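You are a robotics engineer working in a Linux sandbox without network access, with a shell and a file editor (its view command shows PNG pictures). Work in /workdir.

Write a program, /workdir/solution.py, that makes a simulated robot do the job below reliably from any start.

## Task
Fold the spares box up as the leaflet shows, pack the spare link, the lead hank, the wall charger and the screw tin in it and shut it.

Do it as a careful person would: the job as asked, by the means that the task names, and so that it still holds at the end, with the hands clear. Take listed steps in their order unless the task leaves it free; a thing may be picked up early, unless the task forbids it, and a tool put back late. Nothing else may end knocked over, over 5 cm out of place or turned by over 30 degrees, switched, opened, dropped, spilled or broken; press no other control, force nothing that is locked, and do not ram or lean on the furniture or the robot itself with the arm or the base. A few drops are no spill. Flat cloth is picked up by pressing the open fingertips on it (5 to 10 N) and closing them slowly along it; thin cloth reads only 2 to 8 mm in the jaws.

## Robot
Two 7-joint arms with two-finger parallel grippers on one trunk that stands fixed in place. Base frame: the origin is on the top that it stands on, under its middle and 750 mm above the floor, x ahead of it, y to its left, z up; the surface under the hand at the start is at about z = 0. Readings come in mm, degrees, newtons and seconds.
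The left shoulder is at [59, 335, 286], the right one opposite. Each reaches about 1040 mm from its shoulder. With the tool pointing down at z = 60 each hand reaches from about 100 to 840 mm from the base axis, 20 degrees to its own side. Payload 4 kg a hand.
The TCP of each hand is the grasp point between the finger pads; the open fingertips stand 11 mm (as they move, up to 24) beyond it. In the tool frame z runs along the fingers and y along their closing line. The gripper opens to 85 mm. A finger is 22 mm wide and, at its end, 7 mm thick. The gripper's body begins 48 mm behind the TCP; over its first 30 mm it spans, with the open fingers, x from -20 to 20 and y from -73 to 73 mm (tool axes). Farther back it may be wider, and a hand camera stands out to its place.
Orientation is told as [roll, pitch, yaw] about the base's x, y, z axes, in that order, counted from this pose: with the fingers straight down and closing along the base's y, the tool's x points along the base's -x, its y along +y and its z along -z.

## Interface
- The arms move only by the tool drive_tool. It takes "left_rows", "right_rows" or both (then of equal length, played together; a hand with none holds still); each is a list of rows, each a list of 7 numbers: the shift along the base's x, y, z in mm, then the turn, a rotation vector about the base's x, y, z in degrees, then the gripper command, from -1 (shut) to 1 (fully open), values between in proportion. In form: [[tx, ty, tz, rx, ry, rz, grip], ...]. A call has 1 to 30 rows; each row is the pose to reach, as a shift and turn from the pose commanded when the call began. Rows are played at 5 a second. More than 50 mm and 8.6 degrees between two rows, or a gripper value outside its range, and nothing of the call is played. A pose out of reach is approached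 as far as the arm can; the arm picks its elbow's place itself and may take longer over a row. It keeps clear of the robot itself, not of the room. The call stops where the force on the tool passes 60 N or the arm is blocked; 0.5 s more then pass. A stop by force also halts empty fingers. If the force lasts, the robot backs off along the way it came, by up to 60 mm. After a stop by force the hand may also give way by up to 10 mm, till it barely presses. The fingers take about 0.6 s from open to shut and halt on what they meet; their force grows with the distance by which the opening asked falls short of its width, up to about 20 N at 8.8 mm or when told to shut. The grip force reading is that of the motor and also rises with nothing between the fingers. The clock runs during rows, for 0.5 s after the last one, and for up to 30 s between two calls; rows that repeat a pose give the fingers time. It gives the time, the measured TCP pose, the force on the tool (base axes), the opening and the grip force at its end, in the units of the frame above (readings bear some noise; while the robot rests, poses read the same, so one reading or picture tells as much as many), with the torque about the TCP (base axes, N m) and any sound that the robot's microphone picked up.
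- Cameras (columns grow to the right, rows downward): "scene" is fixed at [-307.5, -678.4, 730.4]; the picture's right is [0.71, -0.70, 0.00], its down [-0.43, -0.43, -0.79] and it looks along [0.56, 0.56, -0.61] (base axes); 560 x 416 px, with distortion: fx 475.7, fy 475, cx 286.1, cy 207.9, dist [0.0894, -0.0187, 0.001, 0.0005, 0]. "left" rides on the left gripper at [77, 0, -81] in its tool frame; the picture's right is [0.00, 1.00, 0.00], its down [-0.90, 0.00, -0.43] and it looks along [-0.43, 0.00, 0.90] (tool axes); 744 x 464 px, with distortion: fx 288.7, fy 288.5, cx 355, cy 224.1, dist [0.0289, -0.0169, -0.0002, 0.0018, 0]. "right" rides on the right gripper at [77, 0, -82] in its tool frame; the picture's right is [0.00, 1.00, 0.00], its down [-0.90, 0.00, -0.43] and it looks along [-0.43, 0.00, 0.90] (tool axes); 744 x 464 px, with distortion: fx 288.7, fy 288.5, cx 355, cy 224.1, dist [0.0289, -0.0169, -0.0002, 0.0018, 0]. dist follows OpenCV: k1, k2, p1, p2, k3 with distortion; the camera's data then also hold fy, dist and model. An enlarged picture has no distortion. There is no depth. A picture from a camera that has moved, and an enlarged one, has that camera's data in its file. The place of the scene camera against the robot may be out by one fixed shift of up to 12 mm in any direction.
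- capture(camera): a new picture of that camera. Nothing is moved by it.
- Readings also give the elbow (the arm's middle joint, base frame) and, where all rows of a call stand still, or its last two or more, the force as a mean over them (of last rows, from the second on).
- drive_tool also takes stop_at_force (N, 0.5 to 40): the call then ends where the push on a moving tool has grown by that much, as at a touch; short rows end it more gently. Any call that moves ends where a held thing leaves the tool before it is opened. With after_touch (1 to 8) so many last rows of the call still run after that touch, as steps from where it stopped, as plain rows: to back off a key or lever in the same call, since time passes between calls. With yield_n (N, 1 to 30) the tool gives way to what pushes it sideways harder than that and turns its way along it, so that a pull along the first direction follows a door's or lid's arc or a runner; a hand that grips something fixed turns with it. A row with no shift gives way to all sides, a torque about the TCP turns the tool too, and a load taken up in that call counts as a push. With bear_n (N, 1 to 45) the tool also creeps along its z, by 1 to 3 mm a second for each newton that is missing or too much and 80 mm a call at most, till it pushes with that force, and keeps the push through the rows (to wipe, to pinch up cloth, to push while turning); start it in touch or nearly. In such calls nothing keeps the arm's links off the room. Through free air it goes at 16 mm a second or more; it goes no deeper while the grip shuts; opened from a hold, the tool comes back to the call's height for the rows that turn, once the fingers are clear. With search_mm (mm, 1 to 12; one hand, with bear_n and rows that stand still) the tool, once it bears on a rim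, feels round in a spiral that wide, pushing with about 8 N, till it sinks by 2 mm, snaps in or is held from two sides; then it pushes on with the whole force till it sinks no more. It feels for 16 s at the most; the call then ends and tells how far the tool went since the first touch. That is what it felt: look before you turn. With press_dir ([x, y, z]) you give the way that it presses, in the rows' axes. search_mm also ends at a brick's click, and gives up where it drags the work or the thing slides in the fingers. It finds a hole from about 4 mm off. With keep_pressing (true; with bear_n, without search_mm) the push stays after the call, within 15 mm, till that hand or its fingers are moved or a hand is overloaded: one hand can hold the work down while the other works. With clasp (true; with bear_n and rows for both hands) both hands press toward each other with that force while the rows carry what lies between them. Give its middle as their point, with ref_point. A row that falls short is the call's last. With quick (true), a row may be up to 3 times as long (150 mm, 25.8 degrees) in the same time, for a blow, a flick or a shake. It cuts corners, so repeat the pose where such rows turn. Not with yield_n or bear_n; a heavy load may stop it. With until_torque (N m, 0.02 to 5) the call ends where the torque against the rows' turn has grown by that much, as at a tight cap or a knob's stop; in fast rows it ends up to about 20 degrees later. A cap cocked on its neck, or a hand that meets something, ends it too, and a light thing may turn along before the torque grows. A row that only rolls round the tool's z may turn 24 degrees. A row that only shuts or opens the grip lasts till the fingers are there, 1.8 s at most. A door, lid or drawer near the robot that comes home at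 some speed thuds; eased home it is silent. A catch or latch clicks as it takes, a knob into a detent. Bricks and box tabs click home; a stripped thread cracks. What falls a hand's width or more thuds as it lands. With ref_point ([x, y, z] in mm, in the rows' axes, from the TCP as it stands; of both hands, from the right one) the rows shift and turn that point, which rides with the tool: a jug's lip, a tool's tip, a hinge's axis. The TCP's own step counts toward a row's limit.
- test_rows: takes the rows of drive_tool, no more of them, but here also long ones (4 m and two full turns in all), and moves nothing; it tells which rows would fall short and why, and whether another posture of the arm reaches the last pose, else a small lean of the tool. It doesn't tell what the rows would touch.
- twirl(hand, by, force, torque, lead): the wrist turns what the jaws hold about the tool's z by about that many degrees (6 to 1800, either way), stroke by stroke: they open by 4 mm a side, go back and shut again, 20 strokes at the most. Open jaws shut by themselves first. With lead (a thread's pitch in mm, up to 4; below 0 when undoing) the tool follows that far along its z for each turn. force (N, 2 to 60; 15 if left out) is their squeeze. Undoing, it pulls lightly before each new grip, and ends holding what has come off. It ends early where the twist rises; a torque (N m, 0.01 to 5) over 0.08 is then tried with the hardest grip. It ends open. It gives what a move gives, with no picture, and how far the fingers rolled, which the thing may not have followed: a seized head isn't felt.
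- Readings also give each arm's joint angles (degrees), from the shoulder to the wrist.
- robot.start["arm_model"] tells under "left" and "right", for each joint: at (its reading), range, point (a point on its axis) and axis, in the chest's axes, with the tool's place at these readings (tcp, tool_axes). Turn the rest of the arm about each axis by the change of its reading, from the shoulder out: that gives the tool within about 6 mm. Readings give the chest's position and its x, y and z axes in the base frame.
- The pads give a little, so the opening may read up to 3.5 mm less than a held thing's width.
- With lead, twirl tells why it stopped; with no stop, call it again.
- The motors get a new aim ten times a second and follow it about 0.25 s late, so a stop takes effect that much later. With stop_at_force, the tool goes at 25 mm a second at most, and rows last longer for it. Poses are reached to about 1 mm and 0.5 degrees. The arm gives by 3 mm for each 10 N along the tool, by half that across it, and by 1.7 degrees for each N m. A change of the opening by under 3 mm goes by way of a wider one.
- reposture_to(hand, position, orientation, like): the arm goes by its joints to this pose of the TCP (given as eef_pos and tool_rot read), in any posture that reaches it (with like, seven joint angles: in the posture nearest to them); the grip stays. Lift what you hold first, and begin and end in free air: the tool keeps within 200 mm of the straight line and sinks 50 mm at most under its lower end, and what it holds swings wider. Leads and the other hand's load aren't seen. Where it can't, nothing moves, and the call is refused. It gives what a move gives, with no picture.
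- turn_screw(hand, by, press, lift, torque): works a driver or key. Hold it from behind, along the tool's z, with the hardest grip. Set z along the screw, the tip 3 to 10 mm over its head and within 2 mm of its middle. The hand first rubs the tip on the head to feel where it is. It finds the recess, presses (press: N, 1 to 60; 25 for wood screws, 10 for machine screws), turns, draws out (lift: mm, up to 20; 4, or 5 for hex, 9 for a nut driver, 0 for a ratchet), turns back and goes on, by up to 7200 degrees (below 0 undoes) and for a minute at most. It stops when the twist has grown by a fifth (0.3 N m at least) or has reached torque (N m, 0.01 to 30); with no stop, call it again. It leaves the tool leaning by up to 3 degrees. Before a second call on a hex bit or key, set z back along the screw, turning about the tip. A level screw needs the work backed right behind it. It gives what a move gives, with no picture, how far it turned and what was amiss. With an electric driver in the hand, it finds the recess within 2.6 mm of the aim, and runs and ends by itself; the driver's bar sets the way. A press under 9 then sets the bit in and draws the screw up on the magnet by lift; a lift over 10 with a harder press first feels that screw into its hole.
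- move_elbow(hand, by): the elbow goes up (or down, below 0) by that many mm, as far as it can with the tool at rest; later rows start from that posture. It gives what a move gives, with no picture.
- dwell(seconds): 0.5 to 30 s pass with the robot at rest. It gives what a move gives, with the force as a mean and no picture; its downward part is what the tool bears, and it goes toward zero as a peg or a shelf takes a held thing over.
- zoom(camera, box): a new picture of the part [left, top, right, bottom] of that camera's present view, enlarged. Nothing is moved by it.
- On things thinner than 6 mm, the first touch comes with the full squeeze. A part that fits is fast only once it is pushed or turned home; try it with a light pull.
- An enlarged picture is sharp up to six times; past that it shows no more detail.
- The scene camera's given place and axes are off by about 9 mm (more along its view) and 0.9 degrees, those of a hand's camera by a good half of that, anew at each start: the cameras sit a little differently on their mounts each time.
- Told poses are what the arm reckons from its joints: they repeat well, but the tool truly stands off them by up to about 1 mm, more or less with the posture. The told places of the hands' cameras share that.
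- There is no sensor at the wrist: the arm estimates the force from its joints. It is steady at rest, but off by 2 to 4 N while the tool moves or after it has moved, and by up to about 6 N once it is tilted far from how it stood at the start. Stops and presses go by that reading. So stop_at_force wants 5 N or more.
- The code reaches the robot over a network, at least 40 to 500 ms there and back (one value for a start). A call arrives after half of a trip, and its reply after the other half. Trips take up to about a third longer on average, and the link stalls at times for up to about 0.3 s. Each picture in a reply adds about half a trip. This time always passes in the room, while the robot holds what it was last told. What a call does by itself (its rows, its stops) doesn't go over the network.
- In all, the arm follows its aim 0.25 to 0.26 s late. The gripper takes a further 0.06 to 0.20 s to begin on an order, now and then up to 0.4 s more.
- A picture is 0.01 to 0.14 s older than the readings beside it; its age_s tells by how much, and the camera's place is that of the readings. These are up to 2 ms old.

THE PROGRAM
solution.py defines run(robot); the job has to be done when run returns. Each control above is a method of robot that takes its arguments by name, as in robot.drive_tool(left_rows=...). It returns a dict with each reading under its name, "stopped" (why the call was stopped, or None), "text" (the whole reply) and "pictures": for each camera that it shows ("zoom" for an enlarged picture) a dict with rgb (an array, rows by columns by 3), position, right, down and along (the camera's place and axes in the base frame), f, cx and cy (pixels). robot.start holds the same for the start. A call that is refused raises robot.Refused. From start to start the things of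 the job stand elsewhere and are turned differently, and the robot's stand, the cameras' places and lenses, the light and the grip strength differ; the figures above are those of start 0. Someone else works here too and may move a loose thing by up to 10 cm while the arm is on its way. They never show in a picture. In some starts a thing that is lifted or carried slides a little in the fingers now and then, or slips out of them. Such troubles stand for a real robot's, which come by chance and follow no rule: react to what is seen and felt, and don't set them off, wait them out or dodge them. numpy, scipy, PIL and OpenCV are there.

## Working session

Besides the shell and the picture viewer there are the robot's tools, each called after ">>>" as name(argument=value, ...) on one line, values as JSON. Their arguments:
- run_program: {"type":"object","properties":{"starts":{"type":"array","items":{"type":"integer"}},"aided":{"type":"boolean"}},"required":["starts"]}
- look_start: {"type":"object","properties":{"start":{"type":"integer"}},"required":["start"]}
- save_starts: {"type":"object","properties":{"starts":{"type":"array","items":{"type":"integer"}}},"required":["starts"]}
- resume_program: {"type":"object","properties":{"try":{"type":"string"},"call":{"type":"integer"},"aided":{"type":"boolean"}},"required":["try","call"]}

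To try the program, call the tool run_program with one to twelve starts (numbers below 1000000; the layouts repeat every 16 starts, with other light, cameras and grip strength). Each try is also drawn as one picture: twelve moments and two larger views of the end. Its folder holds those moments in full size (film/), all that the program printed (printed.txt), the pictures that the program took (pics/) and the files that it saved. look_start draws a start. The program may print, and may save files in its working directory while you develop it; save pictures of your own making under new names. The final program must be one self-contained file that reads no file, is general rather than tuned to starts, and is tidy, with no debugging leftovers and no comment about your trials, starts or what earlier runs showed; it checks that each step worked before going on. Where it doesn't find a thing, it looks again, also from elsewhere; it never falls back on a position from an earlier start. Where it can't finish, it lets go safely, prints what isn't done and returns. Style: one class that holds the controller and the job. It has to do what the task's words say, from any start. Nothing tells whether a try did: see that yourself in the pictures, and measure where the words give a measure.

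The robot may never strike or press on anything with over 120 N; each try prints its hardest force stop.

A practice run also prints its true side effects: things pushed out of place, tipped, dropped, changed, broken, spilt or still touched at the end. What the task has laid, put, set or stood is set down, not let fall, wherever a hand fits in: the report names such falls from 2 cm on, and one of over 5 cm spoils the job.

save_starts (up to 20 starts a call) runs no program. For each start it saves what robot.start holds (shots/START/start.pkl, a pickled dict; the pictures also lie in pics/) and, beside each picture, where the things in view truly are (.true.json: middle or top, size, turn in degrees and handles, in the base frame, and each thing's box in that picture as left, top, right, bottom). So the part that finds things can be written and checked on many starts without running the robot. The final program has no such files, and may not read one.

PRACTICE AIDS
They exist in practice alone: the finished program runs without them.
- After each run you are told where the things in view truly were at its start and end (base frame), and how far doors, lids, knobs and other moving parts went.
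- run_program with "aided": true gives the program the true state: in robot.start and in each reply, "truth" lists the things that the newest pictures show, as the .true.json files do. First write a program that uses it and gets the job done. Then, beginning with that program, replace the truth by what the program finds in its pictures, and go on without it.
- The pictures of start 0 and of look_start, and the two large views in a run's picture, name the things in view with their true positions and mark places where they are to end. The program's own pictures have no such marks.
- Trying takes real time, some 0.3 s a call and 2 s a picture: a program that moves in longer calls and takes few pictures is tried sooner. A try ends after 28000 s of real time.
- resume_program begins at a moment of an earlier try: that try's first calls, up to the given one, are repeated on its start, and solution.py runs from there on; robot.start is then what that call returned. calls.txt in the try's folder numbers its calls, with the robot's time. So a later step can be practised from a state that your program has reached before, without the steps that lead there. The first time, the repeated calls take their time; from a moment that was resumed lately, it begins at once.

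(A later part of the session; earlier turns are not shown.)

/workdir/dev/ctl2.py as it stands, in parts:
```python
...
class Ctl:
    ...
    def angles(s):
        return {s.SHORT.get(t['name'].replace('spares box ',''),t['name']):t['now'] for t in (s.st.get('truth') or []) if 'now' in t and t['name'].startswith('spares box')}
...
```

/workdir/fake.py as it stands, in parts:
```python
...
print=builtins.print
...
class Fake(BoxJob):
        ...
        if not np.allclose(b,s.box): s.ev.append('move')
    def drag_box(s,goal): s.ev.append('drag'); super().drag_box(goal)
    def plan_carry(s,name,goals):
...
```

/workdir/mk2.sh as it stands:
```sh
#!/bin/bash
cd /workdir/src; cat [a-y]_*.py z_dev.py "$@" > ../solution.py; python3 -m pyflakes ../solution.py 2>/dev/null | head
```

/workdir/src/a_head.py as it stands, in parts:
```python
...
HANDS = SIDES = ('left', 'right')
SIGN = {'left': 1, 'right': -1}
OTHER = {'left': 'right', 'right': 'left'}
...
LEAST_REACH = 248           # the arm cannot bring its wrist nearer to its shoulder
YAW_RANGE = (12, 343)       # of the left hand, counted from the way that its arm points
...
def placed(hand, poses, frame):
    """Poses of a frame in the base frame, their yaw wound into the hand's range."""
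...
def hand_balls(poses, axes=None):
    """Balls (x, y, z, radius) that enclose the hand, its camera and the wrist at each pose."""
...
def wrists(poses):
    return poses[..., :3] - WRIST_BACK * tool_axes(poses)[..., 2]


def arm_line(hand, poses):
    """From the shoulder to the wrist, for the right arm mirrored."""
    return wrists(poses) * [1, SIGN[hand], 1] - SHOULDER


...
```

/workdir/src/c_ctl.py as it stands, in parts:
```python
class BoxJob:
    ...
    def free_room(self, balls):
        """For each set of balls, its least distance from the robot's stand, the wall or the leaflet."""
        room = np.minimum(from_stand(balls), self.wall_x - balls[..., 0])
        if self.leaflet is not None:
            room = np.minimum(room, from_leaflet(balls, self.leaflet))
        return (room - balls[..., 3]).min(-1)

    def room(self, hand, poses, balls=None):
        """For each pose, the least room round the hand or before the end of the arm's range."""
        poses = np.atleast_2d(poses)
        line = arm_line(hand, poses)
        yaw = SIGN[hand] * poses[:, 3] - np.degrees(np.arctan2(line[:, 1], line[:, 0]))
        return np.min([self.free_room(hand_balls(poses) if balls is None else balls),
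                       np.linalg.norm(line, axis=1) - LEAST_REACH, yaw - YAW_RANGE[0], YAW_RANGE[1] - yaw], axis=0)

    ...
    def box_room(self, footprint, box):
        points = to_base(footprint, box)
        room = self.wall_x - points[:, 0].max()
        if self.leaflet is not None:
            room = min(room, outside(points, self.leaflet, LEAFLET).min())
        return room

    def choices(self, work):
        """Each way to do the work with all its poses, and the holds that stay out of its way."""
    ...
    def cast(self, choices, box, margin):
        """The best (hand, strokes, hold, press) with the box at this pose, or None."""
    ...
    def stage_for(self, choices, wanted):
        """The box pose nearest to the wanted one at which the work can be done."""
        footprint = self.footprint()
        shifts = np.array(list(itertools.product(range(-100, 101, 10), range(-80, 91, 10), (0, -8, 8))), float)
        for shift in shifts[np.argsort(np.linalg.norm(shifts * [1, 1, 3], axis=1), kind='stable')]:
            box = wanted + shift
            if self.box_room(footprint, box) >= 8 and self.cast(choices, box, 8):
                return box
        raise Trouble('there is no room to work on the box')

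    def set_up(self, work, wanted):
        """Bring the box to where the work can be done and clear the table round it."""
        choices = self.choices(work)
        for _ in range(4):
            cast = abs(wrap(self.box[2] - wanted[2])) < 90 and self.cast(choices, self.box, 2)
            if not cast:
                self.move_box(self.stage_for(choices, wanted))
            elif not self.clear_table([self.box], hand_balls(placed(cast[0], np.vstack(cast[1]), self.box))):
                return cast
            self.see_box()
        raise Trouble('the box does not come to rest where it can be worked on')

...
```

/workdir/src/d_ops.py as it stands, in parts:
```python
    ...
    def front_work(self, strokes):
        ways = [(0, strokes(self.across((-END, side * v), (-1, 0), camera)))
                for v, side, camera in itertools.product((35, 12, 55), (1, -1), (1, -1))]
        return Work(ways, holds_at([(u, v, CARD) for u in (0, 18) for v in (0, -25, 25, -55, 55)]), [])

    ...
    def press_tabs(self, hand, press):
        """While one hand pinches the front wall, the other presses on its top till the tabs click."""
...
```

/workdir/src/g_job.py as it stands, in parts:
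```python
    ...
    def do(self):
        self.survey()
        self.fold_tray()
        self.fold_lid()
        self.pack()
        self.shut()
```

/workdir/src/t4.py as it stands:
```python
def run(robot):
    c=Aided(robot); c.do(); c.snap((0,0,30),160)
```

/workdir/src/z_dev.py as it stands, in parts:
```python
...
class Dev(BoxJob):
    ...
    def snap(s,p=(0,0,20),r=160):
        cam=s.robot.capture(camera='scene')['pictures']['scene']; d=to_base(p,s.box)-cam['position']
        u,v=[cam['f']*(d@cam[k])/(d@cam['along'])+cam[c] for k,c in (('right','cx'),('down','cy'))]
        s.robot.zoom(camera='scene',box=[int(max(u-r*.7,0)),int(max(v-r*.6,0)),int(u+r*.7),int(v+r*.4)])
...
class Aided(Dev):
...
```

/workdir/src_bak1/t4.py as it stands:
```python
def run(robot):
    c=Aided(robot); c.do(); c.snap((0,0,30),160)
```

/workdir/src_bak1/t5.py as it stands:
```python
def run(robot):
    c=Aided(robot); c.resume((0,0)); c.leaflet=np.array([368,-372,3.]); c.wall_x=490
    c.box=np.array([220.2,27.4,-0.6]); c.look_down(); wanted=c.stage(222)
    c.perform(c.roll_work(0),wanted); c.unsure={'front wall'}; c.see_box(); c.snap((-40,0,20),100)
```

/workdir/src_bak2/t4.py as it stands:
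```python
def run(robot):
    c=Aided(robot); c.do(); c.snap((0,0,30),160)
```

```bash
cd /workdir && cat > /tmp/a.py <<'E'
import sys; sys.path.insert(0,'/workdir')
from fake import *
c=Fake(0); 
c.angles.update({'left side':84,'right side':84,'left front ear':72,'right front ear':72,'left back ear':90,'right back ear':90})
for nm,box in (('curl',(222,28,0)),('roll',(226,28,0))):
    box=np.array(box,float)
    if nm=='roll': c.angles['inner wall']=80
    w=getattr(c,nm+'_work')(0)
    print(nm,len(w.ways))
    for costs,strokes,poses,holds,hb,apart,presses in c.choices(w):
        for hand in HANDS:
            path=placed(hand,poses,box); line=arm_line(hand,path); yaw=SIGN[hand]*path[:,3]-np.degrees(np.arctan2(line[:,1],line[:,0]))
            held=placed(OTHER[hand],holds,box)
            own=(SIGN[hand]*wrists(path)[:,1]).min()-SIGN[hand]*wrists(held)[:,1]-40
            r=np.min([c.room(OTHER[hand],held),apart+3,own],axis=0)
            s=''
            if presses is not None:
                pr=placed(OTHER[hand],presses,box); rr=np.minimum(c.room(OTHER[hand],pr),SIGN[hand]*(path[0,1]-pr[:,1])-60); s='press %.0f %s'%(rr.max(),presses[rr.argmax()])
            print(hand,strokes[0][0][[1,3]],'free %.0f reach %.0f yaw %.0f..%.0f hold %.0f'%(c.free_room(hand_balls(path)).min(),np.linalg.norm(line,axis=1).min()-248,yaw.min(),yaw.max(),r.max()),holds[r.argmax()],s)
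E
python3 /tmp/a.py; grep -h "cast" runs/05[4-7]*/log.txt | grep -E "start \[ ?-(92|124)" | cut -c1-200; grep -h "cast" runs/061*/log.txt | grep -E "start \[ ?-(92|124)" | cut -c1-200
```

```text
curl 12
left [ 35. 270.] free 2 reach 23 yaw 329..357 hold 42 [ 24.6 -58.3  26.  135.   16.   -8.    0. ] 
right [ 35. 270.] free 2 reach 148 yaw 158..178 hold -39 [ 24.6 -48.4  25.3 180.   16.   16.    0. ] 
left [35. 90.] free 1 reach 23 yaw 149..177 hold 21 [ 24.6 -31.6  25.3 180.   16.  -16.    0. ] 
right [35. 90.] free 1 reach 148 yaw 338..358 hold -39 [ 24.6 -48.4  25.3 180.   16.   16.    0. ] 
left [-35. 270.] free -15 reach 92 yaw 334..358 hold -39 [ 24.6  48.4  25.3 180.   16.  -16.    0. ] 
right [-35. 270.] free -15 reach 78 yaw 153..178 hold 21 [ 24.6  31.6  25.3 180.   16.   16.    0. ] 
left [-35.  90.] free -15 reach 92 yaw 154..178 hold -39 [ 24.6  48.4  25.3 180.   16.  -16.    0. ] 
right [-35.  90.] free -15 reach 78 yaw 333..358 hold 42 [ 24.6  58.3  26.  225.   16.    8.    0. ] 
left [ 12. 270.] free -3 reach 45 yaw 331..358 hold 30 [ 21.3 -61.6  26.   90.    8.  -16.    0. ] 
right [ 12. 270.] free -3 reach 125 yaw 156..178 hold 10 [ 24.6  31.6  25.3 180.   16.   16.    0. ] 
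left [12. 90.] free -3 reach 45 yaw 151..178 hold 15 [ 24.6 -31.6  25.3  90.   16.  -16.    0. ] 
right [12. 90.] free -3 reach 125 yaw 336..358 hold 14 [ 21.3  61.6  26.  270.    8.   16.    0. ] 
left [-12. 270.] free -15 reach 69 yaw 333..358 hold 14 [ 21.3 -61.6  26.   90.    8.  -16.    0. ] 
right [-12. 270.] free -15 reach 101 yaw 155..178 hold 15 [ 24.6  31.6  25.3 270.   16.   16.    0. ] 
left [-12.  90.] free -15 reach 69 yaw 153..178 hold 10 [ 24.6 -31.6  25.3 180.   16.  -16.    0. ] 
right [-12.  90.] free -15 reach 101 yaw 335..358 hold 28 [ 21.3  61.6  26.  270.    8.   16.    0. ] 
left [ 55. 270.] free 12 reach 3 yaw 327..357 hold 53 [ 21.3 -61.6  26.  135.    8.  -16.    0. ] 
right [ 55. 270.] free 12 reach 167 yaw 159..178 hold -29 [ 24.6 -18.4  25.3  90.   16.   16.    0. ] 
left [55. 90.] free 1 reach 3 yaw 147..177 hold 30 [ 21.3 -61.6  26.   90.    8.  -16.    0. ] 
right [55. 90.] free 1 reach 167 yaw 339..358 hold -29 [ 24.6 -18.4  25.3  90.   16.   16.    0. ] 
left [-55. 270.] free -12 reach 112 yaw 336..358 hold -29 [ 24.6  18.4  25.3  90.   16.  -16.    0. ] 
right [-55. 270.] free -12 reach 58 yaw 152..178 hold 30 [ 24.6  58.3  26.  225.   16.    8.    0. ] 
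left [-55.  90.] free -12 reach 112 yaw 156..178 hold -29 [ 24.6  18.4  25.3  90.   16.  -16.    0. ] 
right [-55.  90.] free -12 reach 58 yaw 332..358 hold 53 [ 24.6  58.3  26.  225.   16.    8.    0. ] 
roll 12
left [ 35. 270.] free 30 reach 27 yaw 337..358 hold 43 [ 24.6 -58.3  26.  135.   16.   -8.    0. ] press 6 [-66.6 -82.9  64.9  90.    0.   -7.    0. ]
right [ 35. 270.] free 30 reach 150 yaw 164..178 hold -38 [ 21.3 -48.4  26.  180.    8.   16.    0. ] press -171 [-66.6 -75.8  64.4  90.    0.  -14.    0. ]
left [-35.  90.] free -15 reach 95 yaw 161..178 hold -38 [ 21.3  48.4  26.  180.    8.  -16.    0. ] press -171 [-66.6  75.8  64.4 270.    0.   14.    0. ]
right [-35.  90.] free -15 reach 81 yaw 341..358 hold 43 [ 24.6  58.3  26.  225.   16.    8.    0. ] press -24 [-66.6  82.9  64.9 270.    0.    7.    0. ]
left [ 55. 270.] free 42 reach 7 yaw 335..358 hold 53 [ 24.6 -58.3  26.  135.   16.   -8.    0. ] press 56 [-66.6 -80.   65.1 180.    0.    0.    0. ]
right [ 55. 270.] free 42 reach 170 yaw 165..179 hold -29 [ 24.6 -18.4  25.3  90.   16.   16.    0. ] press -171 [-66.6 -55.8  64.4  90.    0.  -14.    0. ]
left [-55.  90.] free -6 reach 115 yaw 162..178 hold -29 [ 24.6  18.4  25.3  90.   16.  -16.    0. ] press -171 [-66.6  55.8  64.4 270.    0.   14.    0. ]
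right [-55.  90.] free -6 reach 62 yaw 339..358 hold 53 [ 24.6  58.3  26.  225.   16.    8.    0. ] press 11 [-66.6  80.   65.1   0.    0.    0.    0. ]
  cast left start [-124.    35.    30.4  270.    -4.8    0.    60. ] hold [24.6 -3.3 26.  90.  16.  -8.   0. ] box [223.6  27.9   0.5] cpu 2.3
  cast left start [-92.3  35.   41.4 270.   -4.8   0.   60. ] hold [ 24.6  -3.3  26.  180.   16.   -8.    0. ] box [230.6  29.4  -1.4] cpu 3.2
  cast left start [-92.3  35.   41.4 270.   -4.8   0.   60. ] hold [ 24.6  -3.3  26.  180.   16.   -8.    0. ] box [230.6  29.4  -1.4] cpu 2.5
  cast right start [-124.    12.    30.4  270.    -4.8    0.    60. ] hold [ 24.6  31.6  25.3 180.   16.   16.    0. ] box [211.   69.   -8.4] cpu 8.4
  cast left start [-92.3 -12.   41.4  90.   -4.8   0.   60. ] hold [ 24.6 -31.6  25.3 270.   16.  -16.    0. ] box [215.   68.3  -7.7] cpu 3.4
  cast right start [-124.    12.    30.4  270.    -4.8    0.    60. ] hold [ 24.6  31.6  25.3 180.   16.   16.    0. ] box [212.6  84.2  -0.2] cpu 3.1
  cast left start [-92.3 -12.   41.4  90.   -4.8   0.   60. ] hold [ 24.6 -58.3  26.  180.   16.   -8.    0. ] box [217.4  84.2   0.2] cpu 3.8
  cast left start [-92.3 -12.   41.4  90.   -4.8   0.   60. ] hold [ 24.6 -58.3  26.  180.   16.   -8.    0. ] box [236.   86.8   0. ] cpu 3.4
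  cast left start [-92.3 -12.   41.4  90.   -4.8   0.   60. ] hold [ 24.6 -58.3  26.  180.   16.   -8.    0. ] box [242.4  87.8   0.2] cpu 2.9
  cast left start [-92.3 -12.   41.4  90.   -4.8   0.   60. ] hold [ 24.6 -31.6  25.3 270.   16.  -16.    0. ] box [241.6  93.2  -0.2] cpu 3.4
  cast left start [-124.   -35.    30.4  270.    -4.8    0.    60. ] hold [ 24.6  28.3  26.  225.   16.    8.    0. ] box [ 201.9   11.4 -178.8] cpu 3.1
  cast right start [-92.3  55.   41.4  90.   -4.8   0.   60. ] hold [ 24.6  21.7  26.  270.   16.   -8.    0. ] box [ 198.4   11.5 -177.3] cpu 3.4
  cast right start [-92.3  35.   41.4 270.   -4.8   0.   60. ] hold [ 18.  -55.   27.1 180.    0.    0.    0. ] box [ 189.4   10.3 -179.2] cpu 3.0
  cast right start [-92.3  12.   41.4  90.   -4.8   0.   60. ] hold [ 24.7 -55.   26.2 180.   16.    0.    0. ] box [ 177.4   10.4 -179.7] cpu 2.9
  cast left start [-92.3 -35.   41.4 270.   -4.8   0.   60. ] hold [  6.6  28.3  26.  225.   16.    8.    0. ] box [ 168.6    9.6 -179.7] cpu 3.0
  cast right start [-124.    12.    30.4  270.    -4.8    0.    60. ] hold [ 24.6  31.6  25.3 180.   16.   16.    0. ] box [212.   68.8  -7.8] cpu 5.0
  cast left start [-92.3 -12.   41.4  90.   -4.8   0.   60. ] hold [ 24.6 -31.6  25.3 270.   16.  -16.    0. ] box [215.8  68.3  -7.5] cpu 3.4
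  cast left start [-92.3 -12.   41.4  90.   -4.8   0.   60. ] hold [ 24.6 -58.3  26.  180.   16.   -8.    0. ] box [230.2  68.7  -8. ] cpu 3.1
  cast left start [-92.3 -12.   41.4  90.   -4.8   0.   60. ] hold [ 24.6 -31.6  25.3 270.   16.  -16.    0. ] box [231.   72.3  -8.3] cpu 3.2
  cast left start [-92.3 -12.   41.4  90.   -4.8   0.   60. ] hold [ 24.6 -31.6  25.3 270.   16.  -16.    0. ] box [234.2  72.   -8.7] cpu 3.2
```

```bash
cd /workdir && cat src/t5.py; cut -c1-200 runs/062_start9/log.txt | head -70; cat dev/arm.py; grep -h -A3 "joint" runs/054*/log.txt | head
```

```text
def run(robot):
    c=Aided(robot); c.verbose=False; c.take(); c.box=None
    for h in HANDS:
        if c.aim[h][2]<330: c.go(h,[changed(c.aim[h],z=330)])
    c.go_home()
    import re
    def first_short(h,poses):
        r=robot.test_rows(**{h+'_rows':c.rows(h,np.array(poses))}); m=re.search(r'fall short: row (\d+)',r['text'])
        return (int(m.group(1))-1 if m else None), r['text'][-130:]
    for yaw in (270,90,0,180):
        c.travel('left',np.array([200,40,140,yaw,0,0,60.]))
        for y in (0,40,63):
            for z in (21,40):
                P=[np.array([x,y,z,yaw,0,0,60.]) for x in [200,*range(176,60,-4)][:30]]
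                k,t=first_short('left',P)
                if k is not None: print(yaw,y,z,'x',P[k][0],'my room',c.room('left',P[k]),c.free_room(hand_balls(P[k])),t)
                else: print(yaw,y,z,'free; my room',c.free_room(hand_balls(P[-1])))
    c.travel('left',np.array([200,60,45,270,0,0,10.]))
    for yaw in (0,-90,-180,-270):
        c.travel('right',np.array([230,-150,140,yaw,0,0,0.]))
        for z in (65,140):
          for lean in (0,-7):
            P=[np.array([230,y,z,yaw,0,lean,0.]) for y in range(-130,20,5)]
            for p in P: p[0]=200
            k,t=first_short('right',P)
            if k is not None: print('pair',yaw,z,lean,'y',P[k][1],'my gap',gaps(hand_balls(P[k]),c.arm_balls('left')),'room',c.room('right',P[k]),t)
   4 l swing True [434.2 151.5 330.    0.1] -> [210. 190. 330.   0.  12.   0.] dt 2.8 e [-0.6  0.3  0.  -0.2  0.2 -0. ] dq [-2.  0. -2. -0. -0.  0.  1.]
   9 r swing True [ 413.  -201.3  332.6    0. ] -> [ 210. -190.  330.   -0.   12.   -0.] dt 4.1 e [ 0.1  0.  -0.3 -0.3  0.   0. ] dq [-4.  0. -4. -0. -0.  0.  1.]
  28 l swing True [210. 190. 330.   0.] -> [200.  40. 140. 270.   0.   0.] dt 16.2 e [-0.1  0.3 -0.3 -0.1  0.1 -0.2] dq [ 0.  0.  1. -0. -0.  0.  1.]
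270 0 21 x 108.0 my room [-15.] [-15.] 0 (row 19: the arm would meet the robot's body; short by 5.0 mm and 0.0 degrees; no clear posture reaches the last pose from here)
270 0 40 x 92.0 my room [-24.] [-24.] 0 (row 23: the arm would meet the robot's body; short by 7.0 mm and 0.0 degrees; no clear posture reaches the last pose from here)
270 40 21 x 100.0 my room [-9.1] [-7.5] 0 (row 21: the arm would meet the robot's body; short by 5.0 mm and 0.0 degrees; no clear posture reaches the last pose from here)
270 40 40 x 84.0 my room [-12.3] [-10.] 0 (row 25: the arm would meet the robot's body; short by 4.0 mm and 0.0 degrees; no clear posture reaches the last pose from here)
270 63 21 x 72.0 my room [-22.] [-22.] s; no clear posture reaches the last pose from here; it does with the tool turned by [0.0, 15.0, 0.0] degrees about the base axes)
270 63 40 free; my room [-5.]
  40 l swing True [200.  40. 140. 270.] -> [200.  40. 140.  90.   0.   0.] dt 10.4 e [-0.3  0.4 -0.3 -0.1  0.1 -0.2] dq [ 1.  1.  1. -1.  1.  0.  0.]
90 0 21 x 108.0 my room [-15.] [-15.] 0 (row 19: the arm would meet the robot's body; short by 5.0 mm and 0.0 degrees; no clear posture reaches the last pose from here)
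90 0 40 x 92.0 my room [-24.] [-24.] 0 (row 23: the arm would meet the robot's body; short by 6.0 mm and 0.0 degrees; no clear posture reaches the last pose from here)
90 40 21 x 100.0 my room [-7.5] [-7.5] 0 (row 21: the arm would meet the robot's body; short by 5.0 mm and 0.0 degrees; no clear posture reaches the last pose from here)
90 40 40 x 84.0 my room [-10.] [-10.] 0 (row 25: the arm would meet the robot's body; short by 4.0 mm and 0.0 degrees; no clear posture reaches the last pose from here)
90 63 21 x 72.0 my room [-18.] [-18.] s; no clear posture reaches the last pose from here; it does with the tool turned by [0.0, 15.0, 0.0] degrees about the base axes)
90 63 40 free; my room [1.]
  47 l swing True [200.  40. 140.  90.] -> [200.  40. 140.   0.   0.   0.] dt 6.9 e [-0.1  0.3 -0.1  0.   0.1  0.2] dq [-1.  1. -1. -1.  2.  0. -1.]
0 0 21 x 104.0 my room [-18.5] [-18.5]  no clear posture reaches the last pose from here; it does with the tool turned by [-21.0, 21.0, 0.0] degrees about the base axes)
0 0 40 x 100.0 my room [-19.3] [-19.3]  no clear posture reaches the last pose from here; it does with the tool turned by [-21.0, 21.0, 0.0] degrees about the base axes)
0 40 21 x 72.0 my room [-25.] [-25.]  no clear posture reaches the last pose from here; it does with the tool turned by [-11.0, 11.0, 0.0] degrees about the base axes)
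0 40 40 x 68.0 my room [-25.] [-25.] 0 (row 29: the arm would meet the robot's body; short by 4.0 mm and 0.0 degrees; no clear posture reaches the last pose from here)
0 63 21 free; my room [-15.]
0 63 40 free; my room [-15.]
  58 l swing True [200.  40. 140.   0.] -> [200.  40. 140. 180.   0.   0.] dt 11.3 e [ 0.2  0.2 -0.3 -0.1  0.1  0.1] dq [ 0.  1.  1. -1.  1. -0.  0.]
180 0 21 x 68.0 my room [-25.] [-25.]  no clear posture reaches the last pose from here; it does with the tool turned by [-11.0, 11.0, 0.0] degrees about the base axes)
180 0 40 x 64.0 my room [-25.] [-25.]  no clear posture reaches the last pose from here; it does with the tool turned by [-11.0, 11.0, 0.0] degrees about the base axes)
180 40 21 x 64.0 my room [-25.] [-25.]  no clear posture reaches the last pose from here; it does with the tool turned by [-11.0, 11.0, 0.0] degrees about the base axes)
180 40 40 free; my room [-25.]
180 63 21 free; my room [-15.]
180 63 40 free; my room [-15.]
  64 l swing True [200.  40. 140. 180.] -> [200.  60. 140. 270.   0.   0.] dt 5.7 e [-0.1 -0.4 -0.1  0.1  0.1  0. ] dq [-1.  0. -0. -0. -0.  0.  0.]
  69 r swing True [ 210. -190.  330.    0.] -> [ 230. -150.  140.    0.    0.    0.] dt 3.5 e [ 0.2 -0.1 -0.1  0.   0.3  0. ] dq [-4.  1. -4. -0.  1.  0. -0.]
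pair 0 65 0 y -15.0 my gap [-27.] room [42.6] ; no clear posture reaches the last pose from here; it does with the tool turned by [11.0, 11.0, 0.0] degrees about the base axes)
pair 0 65 -7 y 10.0 my gap [-43.7] room [42.1] ; no clear posture reaches the last pose from here; it does with the tool turned by [11.0, 11.0, 1.0] degrees about the base axes)
pair 0 140 0 y -15.0 my gap [-35.1] room [54.] ; no clear posture reaches the last pose from here; it does with the tool turned by [21.0, 21.0, 0.0] degrees about the base axes)
pair 0 140 -7 y 0.0 my gap [-37.] room [52.4] s; no clear posture reaches the last pose from here; it does with the tool turned by [15.0, 0.0, 0.0] degrees about the base axes)
  76 r swing True [ 230. -150.  140.    0.] -> [ 230. -150.  140.  -90.    0.    0.] dt 6.3 e [ 0.5 -0.1 -0.2 -0.1  0.   0.1] dq [-0.  0. -0. -0.  0.  0. -0.]
pair -90 65 0 y -15.0 my gap [-54.6] room [59.5] s; no clear posture reaches the last pose from here; it does with the tool turned by [0.0, 30.0, 0.0] degrees about the base axes)
pair -90 65 -7 y 10.0 my gap [-45.5] room [59.3] s; no clear posture reaches the last pose from here; it does with the tool turned by [0.0, 30.0, 4.0] degrees about the base axes)
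pair -90 140 0 y -70.0 my gap [-21.] room [89.5] , 30 (row 13: the arm would meet the other arm; short by 6.0 mm and 0.0 degrees; no clear posture reaches the last pose from here)
pair -90 140 -7 y -60.0 my gap [-18.6] room [67.5] , 30 (row 15: the arm would meet the other arm; short by 3.0 mm and 0.0 degrees; no clear posture reaches the last pose from here)
  82 r swing True [ 230. -150.  140.  -90.] -> [ 230. -150.  140. -180.    0.    0.] dt 6.4 e [ 0.3  0.  -0.2  0.3  0.  -0. ] dq [-0.  0.  0. -0.  0. -0.  1.]
pair -180 65 0 y -15.0 my gap [-27.] room [71.9] s; no clear posture reaches the last pose from here; it does with the tool turned by [15.0, 0.0, 0.0] degrees about the base axes)
pair -180 65 -7 y 15.0 my gap [-44.6] room [71.6] s; no clear posture reaches the last pose from here; it does with the tool turned by [15.0, 0.0, 0.0] degrees about the base axes)
pair -180 140 0 y -15.0 my gap [-35.1] room [97.] s; no clear posture reaches the last pose from here; it does with the tool turned by [30.0, 0.0, 0.0] degrees about the base axes)
pair -180 140 -7 y 0.0 my gap [-37.] room [98.6] s; no clear posture reaches the last pose from here; it does with the tool turned by [15.0, 0.0, 0.0] degrees about the base axes)
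  88 r swing True [ 230. -150.  140. -180.] -> [ 230. -150.  140. -270.    0.    0.] dt 6.4 e [ 0.4  0.  -0.3 -0.1  0.   0.3] dq [ 3.  0.  4. -0. -1.  0.  1.]
pair -270 65 0 y -30.0 my gap [-33.6] room [8.] ; no clear posture reaches the last pose from here; it does with the tool turned by [11.0, 11.0, 0.0] degrees about the base axes)
pair -270 65 -7 y -130.0 my gap [76.7] room [-17.]  no clear posture reaches the last pose from here; it does with the tool turned by [0.0, -15.0, -2.0] degrees about the base axes)
pair -270 140 0 y -30.0 my gap [-18.] room [8.] s; no clear posture reaches the last pose from here; it does with the tool turned by [30.0, 0.0, 0.0] degrees about the base axes)
pair -270 140 -7 y -15.0 my gap [-23.] room [9.8] ; no clear posture reaches the last pose from here; it does with the tool turned by [21.0, 21.0, 3.0] degrees about the base axes)
import sys; sys.path.insert(0,'/workdir')
import pickle, numpy as np
from solution import *
print=builtins.print
M=pickle.load(open('/workdir/shots/2/start.pkl','rb'))['arm_model']
LIM=np.array(M['left']['range'])
def fk(hand,q):
    m=M[hand]; R=np.eye(3); t=np.zeros(3); ax=[];pt=[]
    for a,p,d in zip(np.array(m['axis']),np.array(m['point']),np.array(q)-m['at']):
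        ax.append(R@a); pt.append(R@p+t+[0,0,286]); B=turn(a*d); t=t+R@(p-B@p); R=R@B
    return R@m['tcp']+t+[0,0,286], R@np.array(m['tool_axes']).T, np.array(ax), np.array(pt)
def track(hand,q,poses,w=np.ones(7)):
    q=np.array(q,float); out=[]
    for pose in poses:
        for _ in range(4):
            p,R,ax,pt=fk(hand,q)
            e=np.r_[(pose[:3]-p)/1000,Rotation.from_matrix(tool_axes(pose)@R.T).as_rotvec()]
            J=np.vstack([np.cross(ax,p-pt).T/1000,ax.T]); ww=w.copy()
            for _ in range(3):
                dq=np.degrees(ww*(J.T@np.linalg.solve((J*ww)@J.T+1e-5*np.eye(6),e)))
                bad=(q+dq<LIM[:,0])|(q+dq>LIM[:,1])
                if not bad.any(): break
                ww[bad]=0
            q=np.clip(q+dq,LIM[:,0],LIM[:,1])
        out.append((q.copy(),np.linalg.norm(fk(hand,q)[0]-pose[:3])))
    return out
if __name__=='__main__':
    for hand,q,p0,seq in (('left',[-7.7,18.8,-45.6,83.3,13.4,83.3,142.1],[432.5,157.7,341.8,0,0,0,0],[([210,190,330,0,12,0,0],[-18.7,-8.7,-43.4,108.7,-10.5,88.7,157.6]),([230,110,310,180,0,0,0],[-61.5,-41.5,-60.2,108.0,-35.3,94.8,5.5]),([230,60,310,270,0,0,0],[-61.5,-41.2,-68.5,102.1,-37.6,94.5,-94.3]),([210,190,330,0,12,0,0],[-10.8,-7.4,-37.3,108.7,-9.7,88.4,155.5])]),
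        ('right',[-49.3,20.4,-83.3,98.8,20.6,79.4,142.6],[385.5,-250.8,330,0,0,0,0],[([210,-190,330,0,12,0,0],[-69.5,15.2,-116.7,108.6,4.7,86.4,130.4]),([230,-110,310,-180,0,0,0],[-85.5,3.0,-135.8,108.2,2.2,74.0,-51.0]),([230,-60,310,-270,0,0,0],[-84.3,-4.2,-135.2,102.7,-3.0,74.2,-139.9])])):
        p0=np.array(p0,float)
        for p1,obs in seq:
            p1=np.array(p1,float); r=track(hand,q,np.linspace(p0,p1,30))[-1]; print(hand,r[0],np.array(obs),round(r[1],1)); q=obs; p0=p1
```

```bash
cd /workdir && python3 - <<'E'
def sub(f,a,b,n=1):
    s=open(f).read(); assert s.count(a)>=1,(f,a); open(f,'w').write(s.replace(a,b,n))
sub('src/c_ctl.py',"""        return np.min([self.free_room(hand_balls(poses) if balls is None else balls),
                       np.linalg.norm(line, axis=1) - LEAST_REACH, yaw - YAW_RANGE[0], YAW_RANGE[1] - yaw], axis=0)""",
"""        span = np.linalg.norm(line, axis=1)
        more_yaw = np.interp(span, (300, 380), (28, 0))     # a folded arm gains it by swinging its elbow
        return np.min([self.free_room(hand_balls(poses) if balls is None else balls),
                       span - LEAST_REACH, yaw - YAW_RANGE[0], YAW_RANGE[1] + more_yaw - yaw], axis=0)""")
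sub('src/d_ops.py',"itertools.product((35, 12, 55), (1, -1), (1, -1))","itertools.product((45, 32, 56, 15), (1, -1), (1, -1))")
sub('src/c_ctl.py',"if self.box_room(footprint, box) >= 8 and self.cast(choices, box, 8):","if self.box_room(footprint, box) >= 8 and self.cast(choices, box, 6):")
sub('src/c_ctl.py',"self.cast(choices, self.box, 2)\n","self.cast(choices, self.box, 1)\n")
E
./mk2.sh t4.py; export OMP_NUM_THREADS=1; (python3 fake.py 0 v > /tmp/f0.txt 2>&1 &) ; python3 fake.py 1 v 2>&1 | cut -c1-220; sleep 3; cut -c1-220 /tmp/f0.txt
```

```text
    == right side
    cast right [  20.  -112.1   30.4    0.     0.    -4.8   60. ] [-20.   50.   27.1   0.    0.    0.    0. ] None 0.7s
    == left side
    move [194.5  44.3  -0.2] -> [212.  65.  -8.]
    cast left [ 45.  112.1  30.4   0.    0.    4.8  60. ] [  0.  -50.   27.1   0.    0.    0.    0. ] None 1.4s
    == left back ear
    cast left [ 88.5 121.4  32.  180.    0.    3.   36. ] [-25.  -45.   27.1   0.    0.    0.    0. ] None 1.7s
    == left front ear
    cast left [-83.3 116.9  27.3   0.   14.   -9.   36. ] [ 28.3 -48.3  26.7  45.    8.   -8.    0. ] None 1.4s
    == right back ear
    move [212.  65.  -8.] -> [222.  95.   0.]
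    cast right [  91.9 -117.9   28.8  180.     9.     6.    36. ] [ 0.  45.  27.1  0.   0.   0.   0. ] None 1.6s
    == right front ear
    cast right [ -85.  -117.9   28.8  180.     9.     6.    36. ] [ 28.3  48.3  26.7 180.    8.    8.    0. ] None 1.5s
    == inner wall
    cast left [-124.   -15.    30.4  270.    -4.8    0.    60. ] [ 24.6 -31.6  25.3 180.   16.  -16.    0. ] None 3.6s
    == front wall
    move [229.  95.   0.] -> [229.  95.   0.]
    move [229.  95.   0.] -> [229.  95.   0.]
    move [229.  95.   0.] -> [222.  45.   0.]
    cast left [-92.3  32.   41.4 270.   -4.8   0.   60. ] [ 21.3  -3.3  26.7 180.    8.   -8.    0. ] [-66.6 -75.8  64.4  90.    0.  -14.    0. ] 4.9s
1 TROUBLE the inner wall has not rolled over calls 170 rows 566 cpu 20 [222.  45.   0.] ['move', 'move', 'move'] settles 51
       lim 0 inner wall left [147.  80.  38. 270.  14.   0.  60.] [ 26.  41. -43. 133.  35.  26. 175.]
    == left side
    move [169.   -7.9   3.8] -> [222.  28.   0.]
    cast left [ 45.  112.1  30.4   0.    0.    4.8  60. ] [-20.  -50.   27.1   0.    0.    0.    0. ] None 0.8s
    == right side
    cast right [  20.  -112.1   30.4    0.     0.    -4.8   60. ] [23.3 56.6 26.  45.   8.  16.   0. ] None 0.6s
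    == right back ear
    cast right [  88.5 -121.4   32.     0.     0.    -3.    36. ] [-25.   45.   27.1   0.    0.    0.    0. ] None 1.6s
    == right front ear
    cast right [ -88.5 -119.    30.1    0.     0.     3.    36. ] [ 25.   45.   27.1 135.    0.    0.    0. ] None 1.4s
    == left back ear
    cast left [ 88.5 121.4  32.    0.    0.    3.   36. ] [-25.  -45.   27.1   0.    0.    0.    0. ] None 1.3s
    == left front ear
    cast left [-85.  117.9  28.8   0.    9.   -6.   36. ] [ 25.  -48.4  26.9   0.    0.   -8.    0. ] None 1.2s
    == inner wall
    cast left [-124.    45.    30.4  270.    -4.8    0.    60. ] [ 24.6  18.4  25.3 270.   16.  -16.    0. ] None 3.8s
    == front wall
    move [229.  28.   0.] -> [229.  28.   0.]
    move [229.  28.   0.] -> [229.  28.   0.]
    cast left [-92.3  45.   41.4 270.   -4.8   0.   60. ] [ 24.6  18.4  25.3 270.   16.  -16.    0. ] [-66.6 -82.9  64.9   0.    0.   -7.    0. ] 3.9s
    == left lid wing
    cast left [176.   97.7  30.4   0.    0.    4.8  60. ] [185.  -53.4  26.9 315.    0.   -8.    0. ] None 0.2s
    == right lid wing
    cast right [176.  -97.7  30.4   0.    0.   -4.8  60. ] [185.   53.4  26.9  45.    0.    8.    0. ] None 0.2s
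    == lid flap
    move [236.  28.   0.] -> [160.  28.   0.]
    cast left [234.9  30.   30.4 -90.    4.8   0.   60. ] [156.7 -53.3  26.7   0.   -8.   -8.    0. ] None 1.0s
    carry spare link [ 83. 185.  21.] 1 ('right', array([  83. ,  185. ,   28.3, -159. ,    0. ,    0. ,   19. ]), array([190. ,   3. ,  30.3, -90. ,   0. ,   0. ,  19. ])) 0.3s
    carry lead hank [213. 215. -23.] 1 ('right', array([213. , 215. ,  28.9, -23. ,   0. ,   0. ,  33. ]), array([156.5,  81. ,  30.9,   0. ,   0. ,   0. ,  33. ])) 0.2s
    carry wall charger [  30. -215.  -66.] 1 ('left', array([  26.8, -207.7,   29.4,  114. ,   -8.1,   18.3,   34. ]), array([142. , -16. ,  31.4,  90. ,   0. ,  20. ,  34. ])) 0.1s
    carry screw tin [ 130. -215.    0.] 1 ('left', array([ 130. , -215. ,   27.7,  120. ,    0. ,    0. ,   35. ]), array([142. ,  30. ,  29.7,  90. ,   0. ,   0. ,  35. ])) 1.0s
    == lid
    cast left [211.8  40.   33.4 -90.    4.8   0.   60. ] [-66.6 -80.   65.1   0.    0.    0.    0. ] None 0.1s
0 ok calls 287 rows 970 cpu 22 [155.  28.   0.] ['drag', 'move', 'move', 'link', 'hank', 'charger', 'tin'] settles 82
       lim 0 front wall left [210. 190. 330.   0.  12.   0.   0.] [137.  73. 140. 270.  -5.  -0.  60.] [ 33.  -7.   0. 110.  -6.  87. 148.] [  78.   10.   -0.  133.    8.   36. -175.]
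       post 38 wall charger left [  27. -208.   29.  114.   -8.   18.    0.] [ 91.  45. -13. 106.  59.  24. -86.]
```

```bash
cd /workdir && python3 - <<'E'
def sub(f,a,b,n=1):
    s=open(f).read(); assert s.count(a)>=1,(f,a); open(f,'w').write(s.replace(a,b,n))
sub('fake.py',"    def drag_box(s,goal)","    def press_tabs(s,*a): s.state[a[0]+'_gripper_width']=9; super().press_tabs(*a)\n    def drag_box(s,goal)")
sub('src/t4.py',"    c=Aided(robot); c.do(); c.snap((0,0,30),160)","""    c=Aided(robot)
    try: c.do()
    except Trouble as e: print('GAVE UP',e)
    print('END calls',c.calls,c.state['time'],c.angles); c.snap((0,0,30),160)""")
E
./mk2.sh t4.py; export OMP_NUM_THREADS=1; (python3 fake.py 1 3 5 > /tmp/f0.txt 2>&1 &) ; python3 fake.py 9 10 12 2>&1 | cut -c1-220; sleep 3; cut -c1-220 /tmp/f0.txt
```

```text
9 ok calls 304 rows 1022 cpu 23 [155.  28.   0.] ['hank', 'move', 'move', 'link', 'hank', 'charger', 'tin'] settles 86
       lim 0 front wall left [210. 190. 330.   0.  12.   0.   0.] [137.  73. 140. 270.  -5.   0.  60.] [ 33.  -7.   0. 110.  -6.  87. 148.] [  78.   10.   -0.  133.    8.   36. -175.]
10 ok calls 331 rows 1146 cpu 27 [175.  28.   0.] ['drag', 'move', 'tin', 'move', 'link', 'hank', 'hank', 'charger', 'tin', 'move'] settles 96
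       lim 0 lid left [146.  68.  94. 270.   0.   0.  37.] [  58.   20.  -16.  134.   12.   27. -175.]
       post 20 lead hank left [  17. -250.   29.  178.  -26.    1.    0.] [  99.   60.  -18.   70.   44.   67. -130.]
       elbow z 391 lead hank left [ 153. -137.   77.    0.   26.    0.    0.] [ 29.  76. -82.  89.  51.  72.  70.]
12 ok calls 306 rows 1017 cpu 22 [155.  28.   0.] ['hank', 'move', 'move', 'link', 'hank', 'charger', 'tin'] settles 89
       lim 0 front wall left [210. 190. 330.   0.  12.   0.   0.] [137.  73. 140. 270.  -5.   0.  60.] [ 33.  -7.   0. 110.  -6.  87. 148.] [  78.   10.   -0.  133.    8.   36. -175.]
1 ok calls 328 rows 1053 cpu 26 [185.  75.   0.] ['move', 'move', 'move', 'move', 'link', 'hank', 'charger', 'tin', 'move'] settles 102
       lim 0 inner wall left [147.  80.  38. 270.  14.   0.  60.] [ 26.  41. -43. 133.  35.  26. 175.]
3 ok calls 318 rows 1100 cpu 24 [175.  28.   0.] ['charger', 'move', 'move', 'link', 'hank', 'charger', 'tin', 'move'] settles 92
       lim 0 lid left [146.  68.  94. 270.   0.   0.  37.] [  58.   20.  -16.  134.   12.   27. -175.]
5 ok calls 303 rows 1006 cpu 23 [155.  28.   0.] ['hank', 'move', 'move', 'link', 'hank', 'charger', 'tin'] settles 86
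       lim 0 front wall left [210. 190. 330.   0.  12.   0.   0.] [137.  73. 140. 270.  -5.   0.  60.] [ 33.  -7.   0. 110.  -6.  87. 148.] [  78.   10.   -0.  133.    8.   36. -175.]
```

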